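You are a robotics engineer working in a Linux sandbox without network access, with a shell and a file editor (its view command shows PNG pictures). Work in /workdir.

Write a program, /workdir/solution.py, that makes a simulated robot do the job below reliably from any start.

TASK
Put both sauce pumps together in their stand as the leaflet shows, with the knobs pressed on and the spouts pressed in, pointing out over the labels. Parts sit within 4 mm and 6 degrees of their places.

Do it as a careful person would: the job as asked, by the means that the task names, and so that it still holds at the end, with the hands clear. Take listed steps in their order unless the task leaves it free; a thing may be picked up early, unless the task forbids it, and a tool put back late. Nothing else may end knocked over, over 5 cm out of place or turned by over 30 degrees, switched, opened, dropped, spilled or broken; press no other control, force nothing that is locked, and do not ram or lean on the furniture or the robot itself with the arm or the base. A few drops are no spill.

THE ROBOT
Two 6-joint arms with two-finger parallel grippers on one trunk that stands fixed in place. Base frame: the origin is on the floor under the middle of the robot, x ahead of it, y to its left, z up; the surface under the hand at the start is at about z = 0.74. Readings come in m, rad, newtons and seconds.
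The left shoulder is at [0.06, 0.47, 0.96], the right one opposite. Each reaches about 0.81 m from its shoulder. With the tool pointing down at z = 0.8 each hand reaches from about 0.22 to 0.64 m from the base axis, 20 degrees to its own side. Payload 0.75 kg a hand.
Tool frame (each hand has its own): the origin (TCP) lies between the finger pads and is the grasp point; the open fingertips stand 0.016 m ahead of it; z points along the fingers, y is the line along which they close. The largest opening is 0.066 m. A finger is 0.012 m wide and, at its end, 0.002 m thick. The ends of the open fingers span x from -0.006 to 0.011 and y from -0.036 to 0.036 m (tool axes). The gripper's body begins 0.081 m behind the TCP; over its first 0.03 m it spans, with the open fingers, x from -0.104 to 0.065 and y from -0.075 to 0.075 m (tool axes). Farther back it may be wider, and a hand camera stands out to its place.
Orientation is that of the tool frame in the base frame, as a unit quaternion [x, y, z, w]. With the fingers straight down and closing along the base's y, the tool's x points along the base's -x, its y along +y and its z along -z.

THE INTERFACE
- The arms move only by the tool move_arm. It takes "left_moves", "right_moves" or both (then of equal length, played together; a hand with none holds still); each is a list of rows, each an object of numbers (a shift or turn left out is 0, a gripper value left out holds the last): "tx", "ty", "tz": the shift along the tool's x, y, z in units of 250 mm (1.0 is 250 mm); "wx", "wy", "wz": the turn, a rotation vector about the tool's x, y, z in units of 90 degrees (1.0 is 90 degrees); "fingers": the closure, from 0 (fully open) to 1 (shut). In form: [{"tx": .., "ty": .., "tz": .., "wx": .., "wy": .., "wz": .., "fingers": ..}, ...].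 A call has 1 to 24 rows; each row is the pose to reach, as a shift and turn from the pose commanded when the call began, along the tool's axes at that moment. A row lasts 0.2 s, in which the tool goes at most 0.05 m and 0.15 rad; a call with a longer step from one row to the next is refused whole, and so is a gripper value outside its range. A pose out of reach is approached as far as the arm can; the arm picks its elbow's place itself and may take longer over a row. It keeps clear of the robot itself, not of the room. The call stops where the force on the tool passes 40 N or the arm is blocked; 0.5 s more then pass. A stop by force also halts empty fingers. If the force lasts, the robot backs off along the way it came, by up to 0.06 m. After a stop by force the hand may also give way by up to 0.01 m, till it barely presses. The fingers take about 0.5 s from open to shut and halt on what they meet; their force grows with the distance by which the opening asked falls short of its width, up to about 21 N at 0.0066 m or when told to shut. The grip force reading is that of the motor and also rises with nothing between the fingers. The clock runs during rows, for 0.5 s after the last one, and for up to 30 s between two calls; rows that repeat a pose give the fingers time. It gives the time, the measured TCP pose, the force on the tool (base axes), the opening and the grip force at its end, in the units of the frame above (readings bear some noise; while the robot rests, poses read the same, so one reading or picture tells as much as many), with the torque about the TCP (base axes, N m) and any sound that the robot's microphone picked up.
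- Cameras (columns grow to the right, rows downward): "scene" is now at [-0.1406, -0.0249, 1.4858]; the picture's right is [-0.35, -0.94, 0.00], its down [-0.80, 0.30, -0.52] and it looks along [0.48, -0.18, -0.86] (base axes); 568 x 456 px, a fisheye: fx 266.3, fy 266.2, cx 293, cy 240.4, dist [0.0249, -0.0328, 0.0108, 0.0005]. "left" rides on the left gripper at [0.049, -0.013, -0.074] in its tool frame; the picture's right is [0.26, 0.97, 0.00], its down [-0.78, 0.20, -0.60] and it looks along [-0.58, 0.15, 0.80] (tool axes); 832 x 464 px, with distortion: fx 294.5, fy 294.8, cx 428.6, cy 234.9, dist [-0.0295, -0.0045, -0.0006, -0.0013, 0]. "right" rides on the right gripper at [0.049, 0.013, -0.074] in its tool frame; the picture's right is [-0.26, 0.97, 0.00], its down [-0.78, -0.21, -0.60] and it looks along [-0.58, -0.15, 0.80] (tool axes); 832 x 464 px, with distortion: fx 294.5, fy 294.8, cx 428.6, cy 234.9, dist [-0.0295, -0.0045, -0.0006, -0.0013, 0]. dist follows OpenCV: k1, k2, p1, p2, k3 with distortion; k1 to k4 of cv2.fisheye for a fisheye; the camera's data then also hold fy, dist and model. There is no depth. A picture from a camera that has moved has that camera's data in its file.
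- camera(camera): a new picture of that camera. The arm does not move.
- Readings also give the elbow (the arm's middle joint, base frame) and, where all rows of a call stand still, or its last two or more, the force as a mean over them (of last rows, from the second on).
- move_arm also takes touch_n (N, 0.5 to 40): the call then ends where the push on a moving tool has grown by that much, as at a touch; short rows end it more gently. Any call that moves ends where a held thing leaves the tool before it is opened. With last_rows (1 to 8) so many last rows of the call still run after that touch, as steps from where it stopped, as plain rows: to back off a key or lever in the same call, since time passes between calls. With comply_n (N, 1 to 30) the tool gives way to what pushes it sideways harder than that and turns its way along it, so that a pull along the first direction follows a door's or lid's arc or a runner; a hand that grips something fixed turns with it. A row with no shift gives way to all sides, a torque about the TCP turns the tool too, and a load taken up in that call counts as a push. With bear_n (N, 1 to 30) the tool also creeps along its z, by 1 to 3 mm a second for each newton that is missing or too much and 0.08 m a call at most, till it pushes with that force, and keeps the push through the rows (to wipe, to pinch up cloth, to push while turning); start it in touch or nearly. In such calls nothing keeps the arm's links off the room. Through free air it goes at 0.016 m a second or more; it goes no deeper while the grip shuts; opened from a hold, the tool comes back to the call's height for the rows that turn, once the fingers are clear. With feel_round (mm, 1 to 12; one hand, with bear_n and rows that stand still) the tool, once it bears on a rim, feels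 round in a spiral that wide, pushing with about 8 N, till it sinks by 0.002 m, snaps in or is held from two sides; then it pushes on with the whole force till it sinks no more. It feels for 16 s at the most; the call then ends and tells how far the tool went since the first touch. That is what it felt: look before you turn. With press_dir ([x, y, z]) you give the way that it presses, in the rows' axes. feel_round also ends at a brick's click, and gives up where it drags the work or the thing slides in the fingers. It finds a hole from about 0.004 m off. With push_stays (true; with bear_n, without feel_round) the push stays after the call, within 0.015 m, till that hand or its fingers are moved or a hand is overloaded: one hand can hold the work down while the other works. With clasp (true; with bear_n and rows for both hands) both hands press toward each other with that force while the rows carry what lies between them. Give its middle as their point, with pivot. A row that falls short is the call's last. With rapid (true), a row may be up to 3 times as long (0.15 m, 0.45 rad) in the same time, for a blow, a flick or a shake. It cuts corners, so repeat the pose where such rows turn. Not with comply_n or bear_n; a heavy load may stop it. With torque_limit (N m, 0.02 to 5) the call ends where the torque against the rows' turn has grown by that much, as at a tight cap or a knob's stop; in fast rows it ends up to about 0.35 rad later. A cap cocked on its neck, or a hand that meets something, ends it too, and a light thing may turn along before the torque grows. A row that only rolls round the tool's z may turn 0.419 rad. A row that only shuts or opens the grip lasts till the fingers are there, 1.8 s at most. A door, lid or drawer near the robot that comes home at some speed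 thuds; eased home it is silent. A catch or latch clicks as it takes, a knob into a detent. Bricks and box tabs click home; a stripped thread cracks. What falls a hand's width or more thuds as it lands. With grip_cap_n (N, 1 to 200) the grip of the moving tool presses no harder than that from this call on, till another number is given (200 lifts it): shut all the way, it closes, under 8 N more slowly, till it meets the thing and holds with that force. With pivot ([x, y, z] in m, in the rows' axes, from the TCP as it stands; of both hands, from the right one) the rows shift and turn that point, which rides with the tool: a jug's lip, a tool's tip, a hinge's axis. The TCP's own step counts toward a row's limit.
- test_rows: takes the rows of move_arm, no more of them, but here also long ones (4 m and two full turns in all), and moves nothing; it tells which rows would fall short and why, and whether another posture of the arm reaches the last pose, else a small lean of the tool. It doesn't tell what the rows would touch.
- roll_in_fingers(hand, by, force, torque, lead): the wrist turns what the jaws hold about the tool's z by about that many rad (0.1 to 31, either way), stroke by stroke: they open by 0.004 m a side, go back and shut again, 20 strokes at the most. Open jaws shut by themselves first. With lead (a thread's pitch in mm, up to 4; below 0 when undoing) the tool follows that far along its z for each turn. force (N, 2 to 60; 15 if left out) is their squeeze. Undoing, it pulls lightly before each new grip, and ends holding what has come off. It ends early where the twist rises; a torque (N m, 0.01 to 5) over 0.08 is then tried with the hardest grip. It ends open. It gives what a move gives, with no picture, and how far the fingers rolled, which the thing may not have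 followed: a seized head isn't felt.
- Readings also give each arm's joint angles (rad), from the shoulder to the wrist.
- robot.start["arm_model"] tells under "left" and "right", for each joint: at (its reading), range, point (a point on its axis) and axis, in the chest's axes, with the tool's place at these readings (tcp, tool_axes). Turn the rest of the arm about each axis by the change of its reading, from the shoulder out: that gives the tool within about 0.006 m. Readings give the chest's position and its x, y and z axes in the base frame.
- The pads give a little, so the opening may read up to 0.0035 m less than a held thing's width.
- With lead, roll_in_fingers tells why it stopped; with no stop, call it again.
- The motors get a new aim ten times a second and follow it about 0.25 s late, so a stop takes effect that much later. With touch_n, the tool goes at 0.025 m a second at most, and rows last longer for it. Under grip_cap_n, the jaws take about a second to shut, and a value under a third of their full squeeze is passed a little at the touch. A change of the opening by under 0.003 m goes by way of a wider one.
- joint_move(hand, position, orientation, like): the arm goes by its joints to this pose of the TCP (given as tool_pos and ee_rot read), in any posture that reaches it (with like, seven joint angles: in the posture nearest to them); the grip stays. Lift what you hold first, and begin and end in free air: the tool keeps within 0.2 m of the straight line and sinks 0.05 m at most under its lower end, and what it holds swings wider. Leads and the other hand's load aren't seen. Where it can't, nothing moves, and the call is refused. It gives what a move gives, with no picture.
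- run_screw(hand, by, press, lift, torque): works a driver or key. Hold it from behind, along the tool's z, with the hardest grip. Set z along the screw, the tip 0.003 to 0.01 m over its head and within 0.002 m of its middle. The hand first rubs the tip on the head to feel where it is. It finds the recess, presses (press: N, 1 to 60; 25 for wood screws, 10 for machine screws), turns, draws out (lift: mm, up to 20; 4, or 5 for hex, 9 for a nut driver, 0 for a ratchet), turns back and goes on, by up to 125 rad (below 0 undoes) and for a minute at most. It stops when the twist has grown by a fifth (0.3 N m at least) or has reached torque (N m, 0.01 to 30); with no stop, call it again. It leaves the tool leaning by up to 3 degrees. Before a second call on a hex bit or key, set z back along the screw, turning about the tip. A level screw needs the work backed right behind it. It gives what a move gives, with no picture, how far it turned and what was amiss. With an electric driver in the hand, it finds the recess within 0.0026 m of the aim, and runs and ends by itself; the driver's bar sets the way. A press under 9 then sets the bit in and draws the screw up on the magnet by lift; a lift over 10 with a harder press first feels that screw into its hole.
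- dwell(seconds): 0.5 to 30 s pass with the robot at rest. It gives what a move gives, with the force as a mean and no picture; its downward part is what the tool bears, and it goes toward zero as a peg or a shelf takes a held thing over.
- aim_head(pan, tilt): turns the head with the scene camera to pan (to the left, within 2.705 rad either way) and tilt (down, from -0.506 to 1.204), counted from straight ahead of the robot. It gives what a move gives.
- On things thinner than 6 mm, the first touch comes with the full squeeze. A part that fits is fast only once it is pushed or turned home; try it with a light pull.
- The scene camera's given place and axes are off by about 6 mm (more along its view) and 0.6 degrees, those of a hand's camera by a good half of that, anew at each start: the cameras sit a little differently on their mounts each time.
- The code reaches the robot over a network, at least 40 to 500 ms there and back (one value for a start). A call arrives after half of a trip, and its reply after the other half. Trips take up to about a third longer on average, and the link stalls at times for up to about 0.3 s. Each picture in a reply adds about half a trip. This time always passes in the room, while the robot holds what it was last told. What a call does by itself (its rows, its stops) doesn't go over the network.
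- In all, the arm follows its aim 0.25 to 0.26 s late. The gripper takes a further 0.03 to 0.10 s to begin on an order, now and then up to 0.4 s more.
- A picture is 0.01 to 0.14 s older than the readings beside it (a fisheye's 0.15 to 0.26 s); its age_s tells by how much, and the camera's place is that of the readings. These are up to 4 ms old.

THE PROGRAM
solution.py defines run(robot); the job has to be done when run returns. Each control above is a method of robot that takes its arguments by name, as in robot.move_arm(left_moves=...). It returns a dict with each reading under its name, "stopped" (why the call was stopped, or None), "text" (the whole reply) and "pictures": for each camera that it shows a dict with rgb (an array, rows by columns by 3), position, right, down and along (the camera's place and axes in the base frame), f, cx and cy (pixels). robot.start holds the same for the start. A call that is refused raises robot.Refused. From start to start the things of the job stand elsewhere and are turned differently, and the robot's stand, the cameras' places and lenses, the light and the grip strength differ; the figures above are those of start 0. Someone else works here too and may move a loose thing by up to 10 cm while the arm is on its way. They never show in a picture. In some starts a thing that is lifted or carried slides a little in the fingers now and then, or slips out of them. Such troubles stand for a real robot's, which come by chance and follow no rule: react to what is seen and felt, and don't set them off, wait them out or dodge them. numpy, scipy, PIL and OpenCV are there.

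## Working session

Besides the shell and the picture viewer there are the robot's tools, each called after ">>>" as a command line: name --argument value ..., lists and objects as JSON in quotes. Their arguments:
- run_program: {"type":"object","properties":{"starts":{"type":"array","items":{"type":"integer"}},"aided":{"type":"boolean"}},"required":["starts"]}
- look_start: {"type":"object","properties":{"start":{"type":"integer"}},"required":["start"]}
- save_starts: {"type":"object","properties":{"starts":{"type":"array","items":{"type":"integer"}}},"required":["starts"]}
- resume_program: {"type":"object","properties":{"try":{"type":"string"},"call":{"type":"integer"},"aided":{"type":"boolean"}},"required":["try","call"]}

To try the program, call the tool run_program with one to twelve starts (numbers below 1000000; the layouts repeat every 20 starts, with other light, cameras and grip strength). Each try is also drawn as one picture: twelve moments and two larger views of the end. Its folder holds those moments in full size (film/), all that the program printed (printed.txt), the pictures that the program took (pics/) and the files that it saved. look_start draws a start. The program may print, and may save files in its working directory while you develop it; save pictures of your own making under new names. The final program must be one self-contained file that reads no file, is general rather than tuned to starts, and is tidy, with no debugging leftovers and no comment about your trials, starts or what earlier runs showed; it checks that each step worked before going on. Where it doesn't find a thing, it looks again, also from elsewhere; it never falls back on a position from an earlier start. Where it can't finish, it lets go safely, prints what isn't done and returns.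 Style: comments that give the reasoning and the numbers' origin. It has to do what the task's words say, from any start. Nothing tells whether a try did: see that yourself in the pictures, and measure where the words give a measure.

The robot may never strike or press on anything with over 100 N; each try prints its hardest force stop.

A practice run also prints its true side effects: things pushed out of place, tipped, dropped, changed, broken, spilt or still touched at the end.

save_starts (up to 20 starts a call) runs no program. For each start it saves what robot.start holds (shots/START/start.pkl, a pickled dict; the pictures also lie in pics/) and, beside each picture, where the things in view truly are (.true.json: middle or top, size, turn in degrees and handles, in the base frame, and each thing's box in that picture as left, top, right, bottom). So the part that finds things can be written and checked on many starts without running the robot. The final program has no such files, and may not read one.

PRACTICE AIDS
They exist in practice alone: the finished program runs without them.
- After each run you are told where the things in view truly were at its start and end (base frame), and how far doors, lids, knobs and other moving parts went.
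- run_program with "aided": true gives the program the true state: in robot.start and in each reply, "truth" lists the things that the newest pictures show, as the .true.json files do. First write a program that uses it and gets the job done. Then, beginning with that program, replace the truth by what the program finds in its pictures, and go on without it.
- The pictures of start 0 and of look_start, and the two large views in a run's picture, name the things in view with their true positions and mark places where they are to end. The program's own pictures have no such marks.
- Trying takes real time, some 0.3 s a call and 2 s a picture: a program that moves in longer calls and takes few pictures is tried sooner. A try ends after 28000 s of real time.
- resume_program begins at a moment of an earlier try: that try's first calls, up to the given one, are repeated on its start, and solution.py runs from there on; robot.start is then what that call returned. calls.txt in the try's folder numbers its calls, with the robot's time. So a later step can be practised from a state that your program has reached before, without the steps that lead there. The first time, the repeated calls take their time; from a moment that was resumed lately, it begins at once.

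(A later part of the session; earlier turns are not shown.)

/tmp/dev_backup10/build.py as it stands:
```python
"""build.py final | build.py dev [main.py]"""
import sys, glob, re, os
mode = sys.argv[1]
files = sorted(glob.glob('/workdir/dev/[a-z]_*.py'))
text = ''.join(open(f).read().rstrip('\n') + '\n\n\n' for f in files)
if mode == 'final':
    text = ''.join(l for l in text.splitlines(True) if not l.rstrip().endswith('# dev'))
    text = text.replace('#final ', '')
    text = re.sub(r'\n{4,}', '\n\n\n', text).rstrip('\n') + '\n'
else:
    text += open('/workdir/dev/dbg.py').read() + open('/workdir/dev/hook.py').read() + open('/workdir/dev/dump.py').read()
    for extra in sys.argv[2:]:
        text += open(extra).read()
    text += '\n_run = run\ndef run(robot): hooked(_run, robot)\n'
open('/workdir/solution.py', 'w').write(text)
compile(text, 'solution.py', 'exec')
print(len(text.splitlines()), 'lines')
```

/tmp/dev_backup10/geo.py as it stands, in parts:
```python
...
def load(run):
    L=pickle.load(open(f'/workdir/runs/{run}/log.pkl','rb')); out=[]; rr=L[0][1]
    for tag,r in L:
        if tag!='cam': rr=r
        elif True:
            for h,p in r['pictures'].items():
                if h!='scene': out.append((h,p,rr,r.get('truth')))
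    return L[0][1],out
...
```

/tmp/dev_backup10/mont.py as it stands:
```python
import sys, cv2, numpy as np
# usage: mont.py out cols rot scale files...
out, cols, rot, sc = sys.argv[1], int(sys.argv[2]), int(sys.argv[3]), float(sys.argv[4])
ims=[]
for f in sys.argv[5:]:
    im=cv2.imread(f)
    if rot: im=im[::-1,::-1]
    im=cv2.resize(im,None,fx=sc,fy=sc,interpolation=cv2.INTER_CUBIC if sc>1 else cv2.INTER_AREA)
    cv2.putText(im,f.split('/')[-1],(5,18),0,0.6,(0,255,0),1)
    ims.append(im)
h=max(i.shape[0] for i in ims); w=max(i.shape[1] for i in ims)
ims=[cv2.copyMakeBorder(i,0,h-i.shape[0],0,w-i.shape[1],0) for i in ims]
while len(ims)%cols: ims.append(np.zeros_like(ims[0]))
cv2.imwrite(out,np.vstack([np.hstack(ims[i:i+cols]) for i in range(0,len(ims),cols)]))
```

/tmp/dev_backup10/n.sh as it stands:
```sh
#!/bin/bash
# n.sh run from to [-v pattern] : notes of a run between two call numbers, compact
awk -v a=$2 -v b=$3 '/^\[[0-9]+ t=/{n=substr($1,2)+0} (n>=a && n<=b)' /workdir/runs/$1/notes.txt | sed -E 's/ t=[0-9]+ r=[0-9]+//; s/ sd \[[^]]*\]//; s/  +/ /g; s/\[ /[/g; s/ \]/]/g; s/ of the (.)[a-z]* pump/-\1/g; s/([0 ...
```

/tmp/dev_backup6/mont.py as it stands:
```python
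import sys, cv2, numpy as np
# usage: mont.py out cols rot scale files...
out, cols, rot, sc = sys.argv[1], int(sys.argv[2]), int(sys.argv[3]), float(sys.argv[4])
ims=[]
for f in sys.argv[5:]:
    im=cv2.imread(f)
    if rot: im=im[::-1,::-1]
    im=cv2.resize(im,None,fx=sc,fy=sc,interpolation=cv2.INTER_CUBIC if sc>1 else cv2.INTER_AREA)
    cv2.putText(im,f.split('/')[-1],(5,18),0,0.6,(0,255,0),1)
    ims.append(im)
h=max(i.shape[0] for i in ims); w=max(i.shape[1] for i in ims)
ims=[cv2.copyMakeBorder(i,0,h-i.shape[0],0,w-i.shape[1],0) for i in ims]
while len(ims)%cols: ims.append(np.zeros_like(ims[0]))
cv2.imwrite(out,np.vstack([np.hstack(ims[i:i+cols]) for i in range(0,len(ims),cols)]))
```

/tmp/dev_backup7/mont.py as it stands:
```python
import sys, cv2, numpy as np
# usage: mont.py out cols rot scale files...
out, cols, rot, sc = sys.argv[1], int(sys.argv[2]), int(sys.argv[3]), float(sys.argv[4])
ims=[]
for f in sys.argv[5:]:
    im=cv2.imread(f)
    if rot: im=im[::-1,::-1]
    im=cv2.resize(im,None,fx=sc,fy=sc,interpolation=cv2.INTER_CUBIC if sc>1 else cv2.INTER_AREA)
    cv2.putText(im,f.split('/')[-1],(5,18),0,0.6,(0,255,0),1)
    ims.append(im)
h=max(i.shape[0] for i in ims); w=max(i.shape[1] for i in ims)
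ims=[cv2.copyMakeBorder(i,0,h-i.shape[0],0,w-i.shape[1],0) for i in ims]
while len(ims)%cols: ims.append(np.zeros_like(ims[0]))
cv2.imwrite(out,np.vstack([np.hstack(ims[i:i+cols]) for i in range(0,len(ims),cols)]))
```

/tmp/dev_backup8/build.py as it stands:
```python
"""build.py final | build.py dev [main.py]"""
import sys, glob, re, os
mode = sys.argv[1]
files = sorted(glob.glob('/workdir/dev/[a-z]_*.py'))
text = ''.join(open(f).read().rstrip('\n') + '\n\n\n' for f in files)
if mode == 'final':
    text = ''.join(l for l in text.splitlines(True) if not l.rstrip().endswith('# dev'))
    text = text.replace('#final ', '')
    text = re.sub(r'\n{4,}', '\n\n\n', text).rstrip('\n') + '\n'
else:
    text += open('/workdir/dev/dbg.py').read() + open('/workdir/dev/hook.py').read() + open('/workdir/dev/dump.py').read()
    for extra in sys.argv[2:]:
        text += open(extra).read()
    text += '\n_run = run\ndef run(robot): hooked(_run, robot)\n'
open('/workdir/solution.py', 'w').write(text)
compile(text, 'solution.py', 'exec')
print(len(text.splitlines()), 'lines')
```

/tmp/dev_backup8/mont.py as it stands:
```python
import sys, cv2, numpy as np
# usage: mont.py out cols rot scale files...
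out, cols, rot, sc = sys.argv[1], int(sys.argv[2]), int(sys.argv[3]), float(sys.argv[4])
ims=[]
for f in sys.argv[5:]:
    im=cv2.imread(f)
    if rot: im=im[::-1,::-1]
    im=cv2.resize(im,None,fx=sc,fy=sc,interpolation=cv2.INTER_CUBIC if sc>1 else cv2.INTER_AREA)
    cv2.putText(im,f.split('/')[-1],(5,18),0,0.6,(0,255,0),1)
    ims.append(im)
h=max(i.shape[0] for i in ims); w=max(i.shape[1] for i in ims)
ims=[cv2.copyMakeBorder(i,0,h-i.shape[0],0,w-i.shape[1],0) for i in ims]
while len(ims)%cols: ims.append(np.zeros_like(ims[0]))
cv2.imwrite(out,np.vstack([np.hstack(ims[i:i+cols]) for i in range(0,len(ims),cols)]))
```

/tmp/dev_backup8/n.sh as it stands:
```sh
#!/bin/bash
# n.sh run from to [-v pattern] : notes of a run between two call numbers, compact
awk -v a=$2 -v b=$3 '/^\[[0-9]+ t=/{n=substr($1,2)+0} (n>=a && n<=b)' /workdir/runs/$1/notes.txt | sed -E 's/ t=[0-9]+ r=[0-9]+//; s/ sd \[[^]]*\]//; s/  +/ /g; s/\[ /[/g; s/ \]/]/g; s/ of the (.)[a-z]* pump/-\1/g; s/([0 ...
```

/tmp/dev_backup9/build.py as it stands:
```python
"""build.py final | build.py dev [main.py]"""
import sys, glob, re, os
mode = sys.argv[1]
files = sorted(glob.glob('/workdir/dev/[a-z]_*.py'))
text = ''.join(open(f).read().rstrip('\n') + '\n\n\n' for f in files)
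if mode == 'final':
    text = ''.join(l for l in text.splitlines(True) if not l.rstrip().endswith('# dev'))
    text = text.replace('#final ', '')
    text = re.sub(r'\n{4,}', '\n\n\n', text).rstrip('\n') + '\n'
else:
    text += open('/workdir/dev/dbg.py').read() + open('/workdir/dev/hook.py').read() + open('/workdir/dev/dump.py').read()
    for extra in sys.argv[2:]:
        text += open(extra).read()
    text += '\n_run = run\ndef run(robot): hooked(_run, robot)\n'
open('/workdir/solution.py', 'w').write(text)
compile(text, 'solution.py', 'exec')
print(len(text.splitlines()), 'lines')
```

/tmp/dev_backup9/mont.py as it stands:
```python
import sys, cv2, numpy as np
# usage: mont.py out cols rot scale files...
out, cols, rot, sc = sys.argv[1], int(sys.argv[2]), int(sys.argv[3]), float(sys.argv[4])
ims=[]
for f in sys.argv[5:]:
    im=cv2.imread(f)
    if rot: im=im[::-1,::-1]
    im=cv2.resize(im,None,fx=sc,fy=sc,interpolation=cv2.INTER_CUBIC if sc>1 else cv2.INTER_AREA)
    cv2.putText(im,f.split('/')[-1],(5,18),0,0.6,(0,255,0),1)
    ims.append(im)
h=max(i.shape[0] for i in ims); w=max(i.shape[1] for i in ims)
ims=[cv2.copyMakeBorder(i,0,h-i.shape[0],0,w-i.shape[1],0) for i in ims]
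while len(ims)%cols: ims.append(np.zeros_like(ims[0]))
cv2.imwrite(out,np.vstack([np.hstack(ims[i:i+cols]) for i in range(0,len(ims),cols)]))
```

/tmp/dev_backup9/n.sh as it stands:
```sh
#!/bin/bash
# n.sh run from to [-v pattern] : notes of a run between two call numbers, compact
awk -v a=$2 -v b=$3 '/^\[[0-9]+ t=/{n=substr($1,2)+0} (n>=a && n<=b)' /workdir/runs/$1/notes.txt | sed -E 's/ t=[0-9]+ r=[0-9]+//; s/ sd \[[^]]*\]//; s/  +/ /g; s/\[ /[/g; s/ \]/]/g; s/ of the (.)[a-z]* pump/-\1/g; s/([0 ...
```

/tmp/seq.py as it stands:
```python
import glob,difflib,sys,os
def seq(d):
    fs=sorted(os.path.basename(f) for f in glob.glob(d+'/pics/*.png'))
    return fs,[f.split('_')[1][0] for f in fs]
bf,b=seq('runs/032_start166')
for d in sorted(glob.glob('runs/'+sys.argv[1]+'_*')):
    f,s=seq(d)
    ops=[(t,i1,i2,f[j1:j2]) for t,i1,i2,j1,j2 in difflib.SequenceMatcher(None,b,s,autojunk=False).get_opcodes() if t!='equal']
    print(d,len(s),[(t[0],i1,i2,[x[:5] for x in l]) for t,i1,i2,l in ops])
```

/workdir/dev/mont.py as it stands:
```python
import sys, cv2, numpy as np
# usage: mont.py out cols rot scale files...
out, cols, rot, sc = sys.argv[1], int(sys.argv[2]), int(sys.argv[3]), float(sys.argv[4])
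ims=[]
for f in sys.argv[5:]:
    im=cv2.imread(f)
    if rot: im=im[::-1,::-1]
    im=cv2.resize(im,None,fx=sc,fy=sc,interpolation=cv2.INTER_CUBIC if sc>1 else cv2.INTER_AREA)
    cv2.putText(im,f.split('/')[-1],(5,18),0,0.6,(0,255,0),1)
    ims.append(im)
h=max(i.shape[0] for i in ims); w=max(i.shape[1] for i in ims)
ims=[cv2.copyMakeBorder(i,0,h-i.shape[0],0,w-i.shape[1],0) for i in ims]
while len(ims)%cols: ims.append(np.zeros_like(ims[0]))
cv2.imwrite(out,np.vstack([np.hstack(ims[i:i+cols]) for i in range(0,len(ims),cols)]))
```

View /workdir/m1.png

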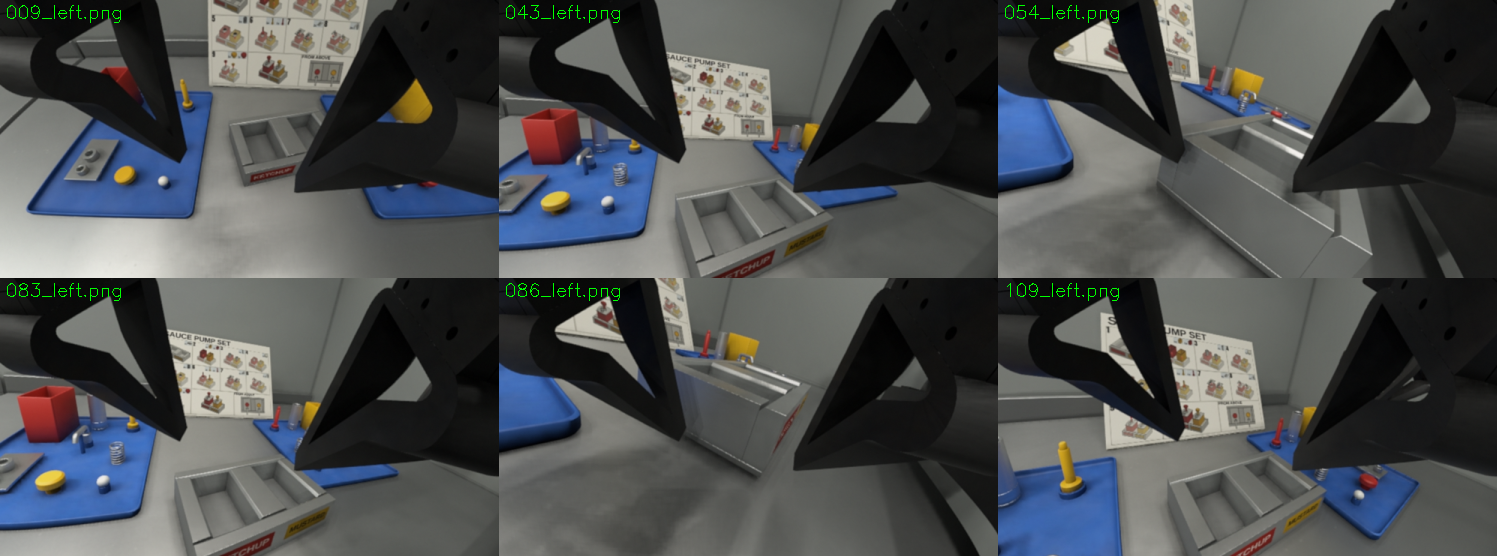

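```bash
cd /workdir && sh dev/n.sh 035_start176 45 52 | grep -E "hunt|stand off" | cut -c1-220; python - <<'E'
import pickle,numpy as np
L=pickle.load(open('runs/035_start176/log.pkl','rb'))
for e in L[32:50]:
    t=[x for x in e[3].get('truth',[]) or [] if x.get('name')=='pump stand']
    if t: print(e[0],e[1],t[0].get('centre'),t[0].get('turn') or t[0].get('yaw'))
E
export OMP_NUM_THREADS=1; python dev/build.py final && python /tmp/lint.py | grep -v "^shadows"; awk 'length>120' solution.py | wc -l; cp solution.py /tmp/solution_final_v6.py; diff /tmp/solution_final_v5.py solution.py | wc -l
```

```text
[49] hunt stand 21 trials [0.6 0.6 0.6 0.2 0.5 0.6 0.3 0.2] 0.5 [331.8 -38.5 765.] [0. 7.2]
[51] hunt stand 5 trials [0.6 0.6 0.6 0.2 0.4] 0.6 [333.1 -39.8 765.] [0. 6.6]
[51] stand off [54.7 -2.2 0. 0. 0. 1.3]
33 move_arm [0.38, -0.045, 0.765] -82.0
34 camera [0.38, -0.045, 0.765] -82.0
35 camera [0.38, -0.045, 0.765] -82.0
36 move_arm [0.38, -0.045, 0.765] -82.0
37 move_arm [0.323, -0.042, 0.765] -83.0
38 joint_move [0.323, -0.042, 0.765] -83.0
39 move_arm [0.323, -0.042, 0.765] -83.0
40 joint_move [0.323, -0.042, 0.765] -83.0
41 move_arm [0.323, -0.042, 0.765] -83.0
42 move_arm [0.323, -0.042, 0.765] -83.0
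43 move_arm [0.323, -0.042, 0.765] -83.0
44 camera [0.323, -0.042, 0.765] -83.0
45 move_arm [0.323, -0.042, 0.765] -83.0
46 move_arm [0.323, -0.042, 0.765] -83.0
47 move_arm [0.323, -0.042, 0.765] -83.0
48 move_arm [0.323, -0.042, 0.765] -83.0
49 camera [0.323, -0.042, 0.765] -83.0
50 move_arm [0.323, -0.042, 0.765] -83.0
2120 lines
unused globals ['run']
0
30
```

>>> run_program --starts '[196,191,193,198,199,200,202,204,205,207]'

```text
start 196: the program ran to its end; ended at 763 s after 550 calls; force stops 0; side effects: none; picture: runs/036_start196/film.png
truly, at the start (base frame, m): pump stand middle [0.538, -0.062, 0.765], turned -77.0 degrees; red jar middle [0.657, 0.303, 0.791], turned -91.0 degrees; pump barrel middle [0.68, 0.227, 0.788], turned -91.0 degrees; valve ball middle [0.459, 0.157, 0.762], turned -91.0 degrees; pump spring middle [0.534, 0.155, 0.762], turned -91.0 degrees; red piston middle [0.655, -0.254, 0.784], turned -92.0 degrees; pump lid middle [0.512, 0.306, 0.756], turned -91.0 degrees; yellow jar middle [0.635, -0.404, 0.791], turned -92.0 degrees; pump barrel middle [0.662, -0.33, 0.788], turned -92.0 degrees; valve ball middle [0.445, -0.246, 0.762], turned -92.0 degrees; pump spring middle [0.52, -0.249, 0.762], turned -92.0 degrees; yellow piston middle [0.669, 0.152, 0.784], turned -91.0 degrees; pump lid middle [0.49, -0.398, 0.756], turned -92.0 degrees; pump spout middle [0.574, 0.222, 0.77], turned -91.0 degrees; red knob middle [0.453, -0.315, 0.756], turned -92.0 degrees; pump spout middle [0.556, -0.319, 0.77], turned -92.0 degrees
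truly, at the end (base frame, m): pump stand middle [0.529, -0.061, 0.765], turned -90.0 degrees; red jar middle [0.528, -0.012, 0.795], turned -90.0 degrees; red piston middle [0.527, -0.012, 0.85], turned -60.0 degrees; pump lid middle [0.528, -0.013, 0.848], turned -90.0 degrees; yellow jar middle [0.528, -0.11, 0.795], turned -90.0 degrees; yellow piston middle [0.527, -0.11, 0.85], turned -122.0 degrees; pump lid middle [0.527, -0.109, 0.848], turned -90.0 degrees; pump spout middle [0.476, -0.012, 0.873], turned -90.0 degrees; red knob middle [0.527, -0.012, 0.894], turned 5.0 degrees; pump spout middle [0.475, -0.108, 0.873], turned -93.0 degrees; yellow knob middle [0.527, -0.11, 0.894], turned -76.0 degrees; sauce pump set parts tray middle [0.552, -0.33, 0.762], turned -92.0 degrees; sauce pump set parts tray middle [0.57, 0.234, 0.762], turned -91.0 degrees
Both pumps are together.

start 191: the program ran to its end; ended at 1035 s after 566 calls; force stops 0; side effects: none; picture: runs/036_start191/film.png
truly, at the start (base frame, m): pump stand middle [0.515, -0.065, 0.765], turned -77.0 degrees; red jar middle [0.651, 0.312, 0.791], turned -90.0 degrees; pump barrel middle [0.676, 0.237, 0.788], turned -90.0 degrees; valve ball middle [0.456, 0.163, 0.762], turned -90.0 degrees; pump spring middle [0.531, 0.163, 0.762], turned -90.0 degrees; red piston middle [0.675, -0.25, 0.784], turned -90.0 degrees; pump lid middle [0.506, 0.313, 0.756], turned -90.0 degrees; yellow jar middle [0.66, -0.4, 0.791], turned -90.0 degrees; pump barrel middle [0.685, -0.325, 0.788], turned -90.0 degrees; valve ball middle [0.465, -0.25, 0.762], turned -90.0 degrees; pump spring middle [0.54, -0.25, 0.762], turned -90.0 degrees; yellow piston middle [0.666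, 0.162, 0.784], turned -90.0 degrees; pump lid middle [0.515, -0.4, 0.756], turned -90.0 degrees; pump spout middle [0.57, 0.23, 0.77], turned -90.0 degrees; red knob middle [0.475, -0.318, 0.756], turned -90.0 degrees; pump spout middle [0.579, -0.318, 0.77], turned -90.0 degrees
truly, at the end (base frame, m): pump stand middle [0.507, -0.061, 0.765], turned -92.0 degrees; red jar middle [0.508, -0.012, 0.795], turned -92.0 degrees; red piston middle [0.508, -0.012, 0.85], turned -44.0 degrees; pump lid middle [0.508, -0.013, 0.848], turned -93.0 degrees; yellow jar middle [0.504, -0.11, 0.795], turned -92.0 degrees; yellow piston middle [0.503, -0.11, 0.85], turned -126.0 degrees; pump lid middle [0.503, -0.109, 0.848], turned -92.0 degrees; pump spout middle [0.456, -0.011, 0.873], turned -92.0 degrees; red knob middle [0.508, -0.012, 0.894], turned 1.0 degrees; pump spout middle [0.452, -0.106, 0.874], turned -94.0 degrees; yellow knob middle [0.503, -0.11, 0.894], turned 174.0 degrees; sauce pump set parts tray middle [0.575, -0.33, 0.762], turned -90.0 degrees; sauce pump set parts tray middle [0.566, 0.242, 0.762], turned -90.0 degrees
Both pumps are together.

start 193: the program ran to its end; ended at 933 s after 684 calls; force stops 0; side effects: none; picture: runs/036_start193/film.png
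truly, at the start (base frame, m): pump stand middle [0.606, -0.064, 0.765], turned -93.0 degrees; red jar middle [0.651, 0.294, 0.791], turned -90.0 degrees; pump barrel middle [0.676, 0.219, 0.788], turned -90.0 degrees; valve ball middle [0.455, 0.145, 0.762], turned -90.0 degrees; pump spring middle [0.53, 0.145, 0.762], turned -90.0 degrees; red piston middle [0.623, -0.251, 0.784], turned -85.0 degrees; pump lid middle [0.506, 0.295, 0.756], turned -90.0 degrees; yellow jar middle [0.622, -0.402, 0.791], turned -85.0 degrees; pump barrel middle [0.64, -0.325, 0.788], turned -85.0 degrees; valve ball middle [0.414, -0.271, 0.762], turned -85.0 degrees; pump spring middle [0.489, -0.264, 0.762], turned -85.0 degrees; yellow piston middle [0.665, 0.144, 0.784], turned -90.0 degrees; pump lid middle [0.478, -0.415, 0.756], turned -85.0 degrees; pump spout middle [0.569, 0.213, 0.77], turned -90.0 degrees; red knob middle [0.43, -0.338, 0.756], turned -85.0 degrees; pump spout middle [0.534, -0.328, 0.77], turned -85.0 degrees
truly, at the end (base frame, m): pump stand middle [0.597, -0.064, 0.765], turned -90.0 degrees; red jar middle [0.596, -0.015, 0.795], turned -90.0 degrees; red piston middle [0.595, -0.016, 0.85], turned -41.0 degrees; pump lid middle [0.595, -0.016, 0.848], turned -90.0 degrees; yellow jar middle [0.596, -0.113, 0.795], turned -90.0 degrees; yellow piston middle [0.595, -0.113, 0.85], turned -125.0 degrees; pump lid middle [0.595, -0.112, 0.848], turned -90.0 degrees; pump spout middle [0.543, -0.016, 0.873], turned -90.0 degrees; red knob middle [0.595, -0.016, 0.894], turned -101.0 degrees; pump spout middle [0.543, -0.112, 0.873], turned -91.0 degrees; yellow knob middle [0.595, -0.113, 0.894], turned -66.0 degrees; sauce pump set parts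 tray middle [0.531, -0.34, 0.762], turned -85.0 degrees; sauce pump set parts tray middle [0.566, 0.225, 0.762], turned -90.0 degrees
Both pumps are together.

start 198: the program ran to its end; ended at 858 s after 586 calls; force stops 0; side effects: none; picture: runs/036_start198/film.png
truly, at the start (base frame, m): pump stand middle [0.597, -0.048, 0.765], turned -112.0 degrees; red jar middle [0.66, 0.3, 0.791], turned -90.0 degrees; pump barrel middle [0.685, 0.225, 0.788], turned -90.0 degrees; valve ball middle [0.465, 0.15, 0.762], turned -90.0 degrees; pump spring middle [0.54, 0.15, 0.762], turned -90.0 degrees; red piston middle [0.647, -0.241, 0.784], turned -90.0 degrees; pump lid middle [0.515, 0.3, 0.756], turned -90.0 degrees; yellow jar middle [0.633, -0.391, 0.791], turned -90.0 degrees; pump barrel middle [0.658, -0.316, 0.788], turned -90.0 degrees; valve ball middle [0.437, -0.243, 0.762], turned -90.0 degrees; pump spring middle [0.512, -0.242, 0.762], turned -90.0 degrees; yellow piston middle [0.675, 0.15, 0.784], turned -90.0 degrees; pump lid middle [0.488, -0.392, 0.756], turned -90.0 degrees; pump spout middle [0.579, 0.218, 0.77], turned -90.0 degrees; red knob middle [0.448, -0.311, 0.756], turned -90.0 degrees; pump spout middle [0.552, -0.31, 0.77], turned -90.0 degrees
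truly, at the end (base frame, m): pump stand middle [0.589, -0.047, 0.765], turned -92.0 degrees; red jar middle [0.59, 0.002, 0.795], turned -92.0 degrees; red piston middle [0.589, 0.001, 0.85], turned -44.0 degrees; pump lid middle [0.589, 0.001, 0.848], turned -92.0 degrees; yellow jar middle [0.586, -0.096, 0.795], turned -92.0 degrees; yellow piston middle [0.585, -0.096, 0.85], turned -110.0 degrees; pump lid middle [0.586, -0.096, 0.848], turned -92.0 degrees; pump spout middle [0.537, 0.003, 0.873], turned -93.0 degrees; red knob middle [0.589, 0.001, 0.894], turned -44.0 degrees; pump spout middle [0.533, -0.094, 0.873], turned -92.0 degrees; yellow knob middle [0.585, -0.096, 0.894], turned -169.0 degrees; sauce pump set parts tray middle [0.548, -0.322, 0.762], turned -90.0 degrees; sauce pump set parts tray middle [0.575, 0.23, 0.762], turned -90.0 degrees
Both pumps are together.

start 199: the program ran to its end; ended at 1018 s after 592 calls; force stops 0; side effects: none; picture: runs/036_start199/film.png
truly, at the start (base frame, m): pump stand middle [0.607, -0.045, 0.765], turned -74.0 degrees; red jar middle [0.66, 0.3, 0.791], turned -90.0 degrees; pump barrel middle [0.685, 0.225, 0.788], turned -90.0 degrees; valve ball middle [0.465, 0.15, 0.762], turned -90.0 degrees; pump spring middle [0.54, 0.15, 0.762], turned -90.0 degrees; red piston middle [0.66, -0.25, 0.784], turned -92.0 degrees; pump lid middle [0.515, 0.3, 0.756], turned -90.0 degrees; yellow jar middle [0.64, -0.399, 0.791], turned -92.0 degrees; pump barrel middle [0.668, -0.325, 0.788], turned -92.0 degrees; valve ball middle [0.451, -0.242, 0.762], turned -92.0 degrees; pump spring middle [0.525, -0.245, 0.762], turned -92.0 degrees; yellow piston middle [0.675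, 0.15, 0.784], turned -90.0 degrees; pump lid middle [0.495, -0.394, 0.756], turned -92.0 degrees; pump spout middle [0.579, 0.218, 0.77], turned -90.0 degrees; red knob middle [0.458, -0.311, 0.756], turned -92.0 degrees; pump spout middle [0.562, -0.314, 0.77], turned -92.0 degrees
truly, at the end (base frame, m): pump stand middle [0.595, -0.044, 0.765], turned -90.0 degrees; red jar middle [0.594, 0.005, 0.795], turned -90.0 degrees; red piston middle [0.593, 0.005, 0.85], turned -42.0 degrees; pump lid middle [0.594, 0.005, 0.848], turned -90.0 degrees; yellow jar middle [0.594, -0.093, 0.795], turned -90.0 degrees; yellow piston middle [0.593, -0.092, 0.85], turned -123.0 degrees; pump lid middle [0.593, -0.092, 0.848], turned -90.0 degrees; pump spout middle [0.541, 0.005, 0.873], turned -90.0 degrees; red knob middle [0.593, 0.005, 0.894], turned -41.0 degrees; pump spout middle [0.541, -0.092, 0.873], turned -90.0 degrees; yellow knob middle [0.593, -0.092, 0.894], turned 177.0 degrees; sauce pump set parts tray middle [0.557, -0.326, 0.762], turned -92.0 degrees; sauce pump set parts tray middle [0.575, 0.231, 0.762], turned -90.0 degrees
Both pumps are together.

start 200: the program ran to its end; ended at 851 s after 586 calls; force stops 0; side effects: none; picture: runs/036_start200/film.png
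truly, at the start (base frame, m): pump stand middle [0.525, -0.061, 0.765], turned -106.0 degrees; red jar middle [0.66, 0.3, 0.791], turned -90.0 degrees; pump barrel middle [0.685, 0.225, 0.788], turned -90.0 degrees; valve ball middle [0.465, 0.15, 0.762], turned -90.0 degrees; pump spring middle [0.54, 0.15, 0.762], turned -90.0 degrees; red piston middle [0.675, -0.25, 0.784], turned -90.0 degrees; pump lid middle [0.515, 0.3, 0.756], turned -90.0 degrees; yellow jar middle [0.66, -0.4, 0.791], turned -90.0 degrees; pump barrel middle [0.685, -0.325, 0.788], turned -90.0 degrees; valve ball middle [0.465, -0.25, 0.762], turned -90.0 degrees; pump spring middle [0.54, -0.25, 0.762], turned -90.0 degrees; yellow piston middle [0.675, 0.15, 0.784], turned -90.0 degrees; pump lid middle [0.515, -0.4, 0.756], turned -90.0 degrees; pump spout middle [0.579, 0.218, 0.77], turned -90.0 degrees; red knob middle [0.475, -0.318, 0.756], turned -90.0 degrees; pump spout middle [0.579, -0.318, 0.77], turned -90.0 degrees
truly, at the end (base frame, m): pump stand middle [0.516, -0.06, 0.765], turned -91.0 degrees; red jar middle [0.515, -0.011, 0.795], turned -91.0 degrees; red piston middle [0.514, -0.011, 0.85], turned -42.0 degrees; pump lid middle [0.515, -0.012, 0.848], turned -91.0 degrees; yellow jar middle [0.514, -0.109, 0.795], turned -91.0 degrees; yellow piston middle [0.513, -0.109, 0.85], turned -123.0 degrees; pump lid middle [0.513, -0.108, 0.848], turned -91.0 degrees; pump spout middle [0.462, -0.011, 0.873], turned -91.0 degrees; red knob middle [0.514, -0.011, 0.894], turned 1.0 degrees; pump spout middle [0.461, -0.107, 0.874], turned -91.0 degrees; yellow knob middle [0.513, -0.109, 0.894], turned -64.0 degrees; sauce pump set parts tray middle [0.575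, -0.33, 0.762], turned -90.0 degrees; sauce pump set parts tray middle [0.575, 0.23, 0.762], turned -90.0 degrees
Both pumps are together.

start 202: the program ran to its end; ended at 1035 s after 559 calls; force stops 0; side effects: none; picture: runs/036_start202/film.png
truly, at the start (base frame, m): pump stand middle [0.557, -0.049, 0.765], turned -79.0 degrees; red jar middle [0.66, 0.3, 0.791], turned -90.0 degrees; pump barrel middle [0.685, 0.225, 0.788], turned -90.0 degrees; valve ball middle [0.465, 0.15, 0.762], turned -90.0 degrees; pump spring middle [0.54, 0.15, 0.762], turned -90.0 degrees; red piston middle [0.618, -0.238, 0.784], turned -84.0 degrees; pump lid middle [0.515, 0.3, 0.756], turned -90.0 degrees; yellow jar middle [0.618, -0.389, 0.791], turned -84.0 degrees; pump barrel middle [0.635, -0.312, 0.788], turned -84.0 degrees; valve ball middle [0.409, -0.26, 0.762], turned -84.0 degrees; pump spring middle [0.483, -0.252, 0.762], turned -84.0 degrees; yellow piston middle [0.675, 0.15, 0.784], turned -90.0 degrees; pump lid middle [0.474, -0.404, 0.756], turned -84.0 degrees; pump spout middle [0.579, 0.218, 0.77], turned -90.0 degrees; red knob middle [0.426, -0.327, 0.756], turned -84.0 degrees; pump spout middle [0.529, -0.316, 0.77], turned -84.0 degrees
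truly, at the end (base frame, m): pump stand middle [0.549, -0.048, 0.765], turned -90.0 degrees; red jar middle [0.549, 0.001, 0.795], turned -90.0 degrees; red piston middle [0.548, 0.0, 0.85], turned -42.0 degrees; pump lid middle [0.548, 0.0, 0.848], turned -90.0 degrees; yellow jar middle [0.548, -0.097, 0.795], turned -90.0 degrees; yellow piston middle [0.547, -0.097, 0.85], turned -124.0 degrees; pump lid middle [0.547, -0.097, 0.848], turned -90.0 degrees; pump spout middle [0.496, 0.0, 0.873], turned -91.0 degrees; red knob middle [0.548, 0.0, 0.894], turned 18.0 degrees; pump spout middle [0.495, -0.096, 0.873], turned -91.0 degrees; yellow knob middle [0.547, -0.097, 0.894], turned -63.0 degrees; sauce pump set parts tray middle [0.526, -0.328, 0.762], turned -84.0 degrees; sauce pump set parts tray middle [0.576, 0.23, 0.762], turned -90.0 degrees
Both pumps are together.

start 204: the program ran to its end; ended at 917 s after 619 calls; force stops 0; side effects: none; picture: runs/036_start204/film.png
truly, at the start (base frame, m): pump stand middle [0.571, -0.053, 0.765], turned -119.0 degrees; red jar middle [0.66, 0.3, 0.791], turned -90.0 degrees; pump barrel middle [0.685, 0.225, 0.788], turned -90.0 degrees; valve ball middle [0.465, 0.15, 0.762], turned -90.0 degrees; pump spring middle [0.54, 0.15, 0.762], turned -90.0 degrees; red piston middle [0.629, -0.264, 0.784], turned -92.0 degrees; pump lid middle [0.515, 0.3, 0.756], turned -90.0 degrees; yellow jar middle [0.609, -0.413, 0.791], turned -92.0 degrees; pump barrel middle [0.636, -0.339, 0.788], turned -92.0 degrees; valve ball middle [0.419, -0.256, 0.762], turned -92.0 degrees; pump spring middle [0.494, -0.259, 0.762], turned -92.0 degrees; yellow piston middle [0.675, 0.15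, 0.784], turned -90.0 degrees; pump lid middle [0.464, -0.408, 0.756], turned -92.0 degrees; pump spout middle [0.579, 0.218, 0.77], turned -90.0 degrees; red knob middle [0.427, -0.325, 0.756], turned -92.0 degrees; pump spout middle [0.53, -0.328, 0.77], turned -92.0 degrees
truly, at the end (base frame, m): pump stand middle [0.563, -0.052, 0.765], turned -101.0 degrees; red jar middle [0.571, -0.004, 0.795], turned -101.0 degrees; red piston middle [0.57, -0.004, 0.85], turned -53.0 degrees; pump lid middle [0.57, -0.004, 0.848], turned -101.0 degrees; yellow jar middle [0.553, -0.1, 0.795], turned -101.0 degrees; yellow piston middle [0.552, -0.1, 0.85], turned -119.0 degrees; pump lid middle [0.552, -0.099, 0.848], turned -101.0 degrees; pump spout middle [0.519, 0.005, 0.873], turned -101.0 degrees; red knob middle [0.57, -0.004, 0.894], turned -7.0 degrees; pump spout middle [0.501, -0.09, 0.873], turned -100.0 degrees; yellow knob middle [0.552, -0.1, 0.894], turned -74.0 degrees; sauce pump set parts tray middle [0.526, -0.34, 0.762], turned -92.0 degrees; sauce pump set parts tray middle [0.575, 0.23, 0.762], turned -90.0 degrees
Both pumps are together.

start 205: the program ran to its end; ended at 765 s after 558 calls; force stops 0; side effects: none; picture: runs/036_start205/film.png
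truly, at the start (base frame, m): pump stand middle [0.592, -0.041, 0.765], turned -78.0 degrees; red jar middle [0.66, 0.3, 0.791], turned -90.0 degrees; pump barrel middle [0.685, 0.225, 0.788], turned -90.0 degrees; valve ball middle [0.465, 0.15, 0.762], turned -90.0 degrees; pump spring middle [0.54, 0.15, 0.762], turned -90.0 degrees; red piston middle [0.641, -0.247, 0.784], turned -95.0 degrees; pump lid middle [0.515, 0.3, 0.756], turned -90.0 degrees; yellow jar middle [0.614, -0.396, 0.791], turned -95.0 degrees; pump barrel middle [0.645, -0.323, 0.788], turned -95.0 degrees; valve ball middle [0.432, -0.23, 0.762], turned -95.0 degrees; pump spring middle [0.506, -0.236, 0.762], turned -95.0 degrees; yellow piston middle [0.675, 0.15, 0.784], turned -90.0 degrees; pump lid middle [0.469, -0.384, 0.756], turned -95.0 degrees; pump spout middle [0.579, 0.218, 0.77], turned -90.0 degrees; red knob middle [0.436, -0.299, 0.756], turned -95.0 degrees; pump spout middle [0.539, -0.307, 0.77], turned -95.0 degrees
truly, at the end (base frame, m): pump stand middle [0.579, -0.041, 0.765], turned -90.0 degrees; red jar middle [0.578, 0.008, 0.795], turned -90.0 degrees; red piston middle [0.577, 0.008, 0.85], turned -55.0 degrees; pump lid middle [0.578, 0.008, 0.848], turned -90.0 degrees; yellow jar middle [0.578, -0.09, 0.795], turned -90.0 degrees; yellow piston middle [0.577, -0.09, 0.85], turned -127.0 degrees; pump lid middle [0.577, -0.089, 0.848], turned -90.0 degrees; pump spout middle [0.525, 0.008, 0.873], turned -91.0 degrees; red knob middle [0.577, 0.008, 0.894], turned 5.0 degrees; pump spout middle [0.525, -0.089, 0.873], turned -90.0 degrees; yellow knob middle [0.577, -0.09, 0.894], turned -172.0 degrees; sauce pump set parts tray middle [0.535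, -0.319, 0.762], turned -95.0 degrees; sauce pump set parts tray middle [0.575, 0.23, 0.762], turned -90.0 degrees
Both pumps are together.

start 207: the program ran to its end; ended at 825 s after 606 calls; force stops 0; side effects: none; picture: runs/036_start207/film.png
truly, at the start (base frame, m): pump stand middle [0.6, -0.038, 0.765], turned -91.0 degrees; red jar middle [0.657, 0.316, 0.791], turned -91.0 degrees; pump barrel middle [0.681, 0.24, 0.788], turned -91.0 degrees; valve ball middle [0.459, 0.17, 0.762], turned -91.0 degrees; pump spring middle [0.534, 0.168, 0.762], turned -91.0 degrees; red piston middle [0.661, -0.245, 0.784], turned -91.0 degrees; pump lid middle [0.512, 0.319, 0.756], turned -91.0 degrees; yellow jar middle [0.644, -0.394, 0.791], turned -91.0 degrees; pump barrel middle [0.67, -0.32, 0.788], turned -91.0 degrees; valve ball middle [0.451, -0.242, 0.762], turned -91.0 degrees; pump spring middle [0.526, -0.243, 0.762], turned -91.0 degrees; yellow piston middle [0.669, 0.166, 0.784], turned -91.0 degrees; pump lid middle [0.499, -0.392, 0.756], turned -91.0 degrees; pump spout middle [0.574, 0.235, 0.77], turned -91.0 degrees; red knob middle [0.46, -0.31, 0.756], turned -91.0 degrees; pump spout middle [0.563, -0.311, 0.77], turned -91.0 degrees
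truly, at the end (base frame, m): pump stand middle [0.593, -0.038, 0.765], turned -90.0 degrees; red jar middle [0.592, 0.011, 0.795], turned -90.0 degrees; red piston middle [0.592, 0.01, 0.85], turned -40.0 degrees; pump lid middle [0.592, 0.01, 0.848], turned -90.0 degrees; yellow jar middle [0.592, -0.087, 0.795], turned -90.0 degrees; yellow piston middle [0.592, -0.087, 0.85], turned -123.0 degrees; pump lid middle [0.592, -0.087, 0.848], turned -90.0 degrees; pump spout middle [0.539, 0.01, 0.873], turned -90.0 degrees; red knob middle [0.592, 0.01, 0.894], turned 5.0 degrees; pump spout middle [0.54, -0.087, 0.873], turned -89.0 degrees; yellow knob middle [0.592, -0.087, 0.894], turned -78.0 degrees; sauce pump set parts tray middle [0.56, -0.323, 0.762], turned -91.0 degrees; sauce pump set parts tray middle [0.571, 0.248, 0.762], turned -91.0 degrees
Both pumps are together.
```

```bash
cd /workdir && python /tmp/seq.py 036
```

```text
runs/036_start191 184 []
runs/036_start193 228 [('i', 125, 125, ['410_l', '412_l', '415_l', '417_l', '419_l', '424_l', '425_r', '427_l', '428_r', '435_l', '436_r', '439_l', '440_r', '447_l', '448_r', '451_l', '452_r', '458_l', '459_r', '463_l', '464_r', '469_l', '470_r', '474_l', '475_r', '477_l', '478_r', '480_l', '481_r', '487_l', '488_r', '491_l', '492_r', '500_l', '501_r', '504_l', '505_r', '513_l', '514_r', '517_l', '518_r', '527_l', '528_r', '530_l']), ('i', 178, 178, ['724_l']), ('d', 179, 180, [])]
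runs/036_start196 184 []
runs/036_start198 188 [('i', 12, 12, ['046_l', '048_l', '068_l', '069_r'])]
runs/036_start199 189 [('i', 11, 11, ['052_l', '056_l', '059_l', '073_l', '075_l'])]
runs/036_start200 192 [('i', 8, 8, ['021_r', '023_r', '029_s', '031_r', '034_r', '036_r', '052_r', '053_l']), ('i', 178, 178, ['625_l']), ('d', 179, 180, [])]
runs/036_start202 184 [('i', 178, 178, ['602_l']), ('d', 179, 180, [])]
runs/036_start204 198 [('i', 12, 12, ['045_l', '048_l', '075_l', '077_r']), ('i', 152, 152, ['510_l', '511_r', '526_l', '527_r', '532_l', '533_r', '537_r', '539_r', '548_r', '549_l']), ('i', 178, 178, ['660_l']), ('d', 179, 180, [])]
runs/036_start205 186 [('i', 134, 134, ['427_l', '428_r'])]
runs/036_start207 193 [('i', 8, 8, ['021_r', '023_r', '046_r', '047_l']), ('i', 116, 116, ['414_r', '419_l', '420_r', '424_r', '425_l'])]
```

View /workdir/runs/036_start193/film.png

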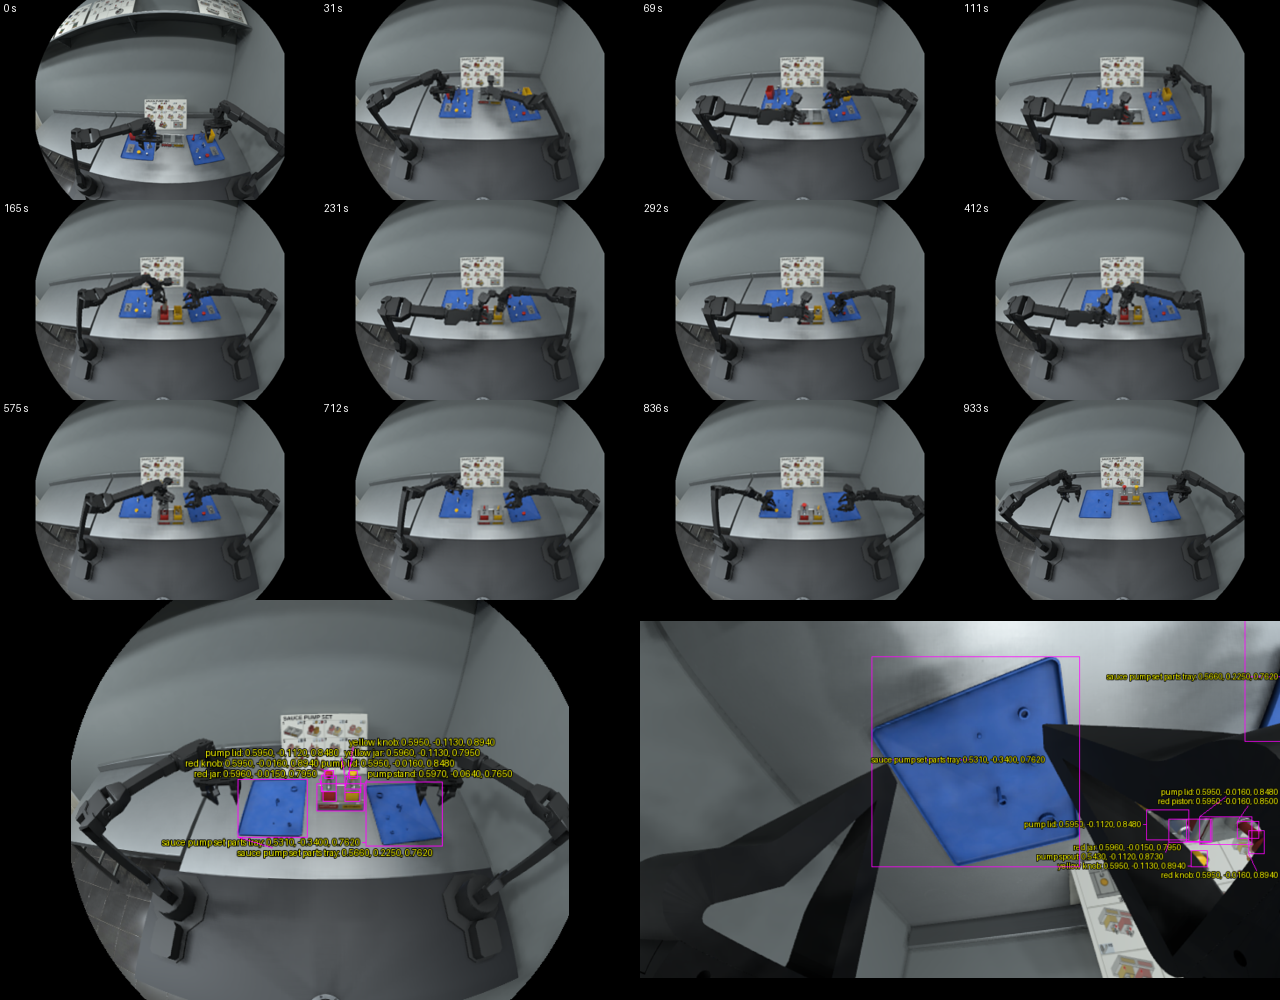

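```bash
cd /workdir && sel(){ ls runs/036_start$1/pics/*$4.png | awk -F/ -v a=$2 -v b=$3 '{split($4,x,"_"); if (x[1]>=a && x[1]<=b) print}'; }; P=runs/036_start193/pics; python dev/mont.py m1.png 4 1 0.46 $(sel 193 396 425 "" | tail -10) $P/436_right.png $P/448_right.png $P/459_right.png $P/470_right.png $P/488_right.png $P/501_right.png $P/514_right.png $P/528_right.png $(sel 193 529 550 right | head -2); python dev/mont.py m2.png 4 1 0.46 $(sel 199 44 76 "" | head -8) $(sel 204 498 549 "" | head -12) $(sel 207 398 425 "" | tail -8)
```

```text
(no output)
```

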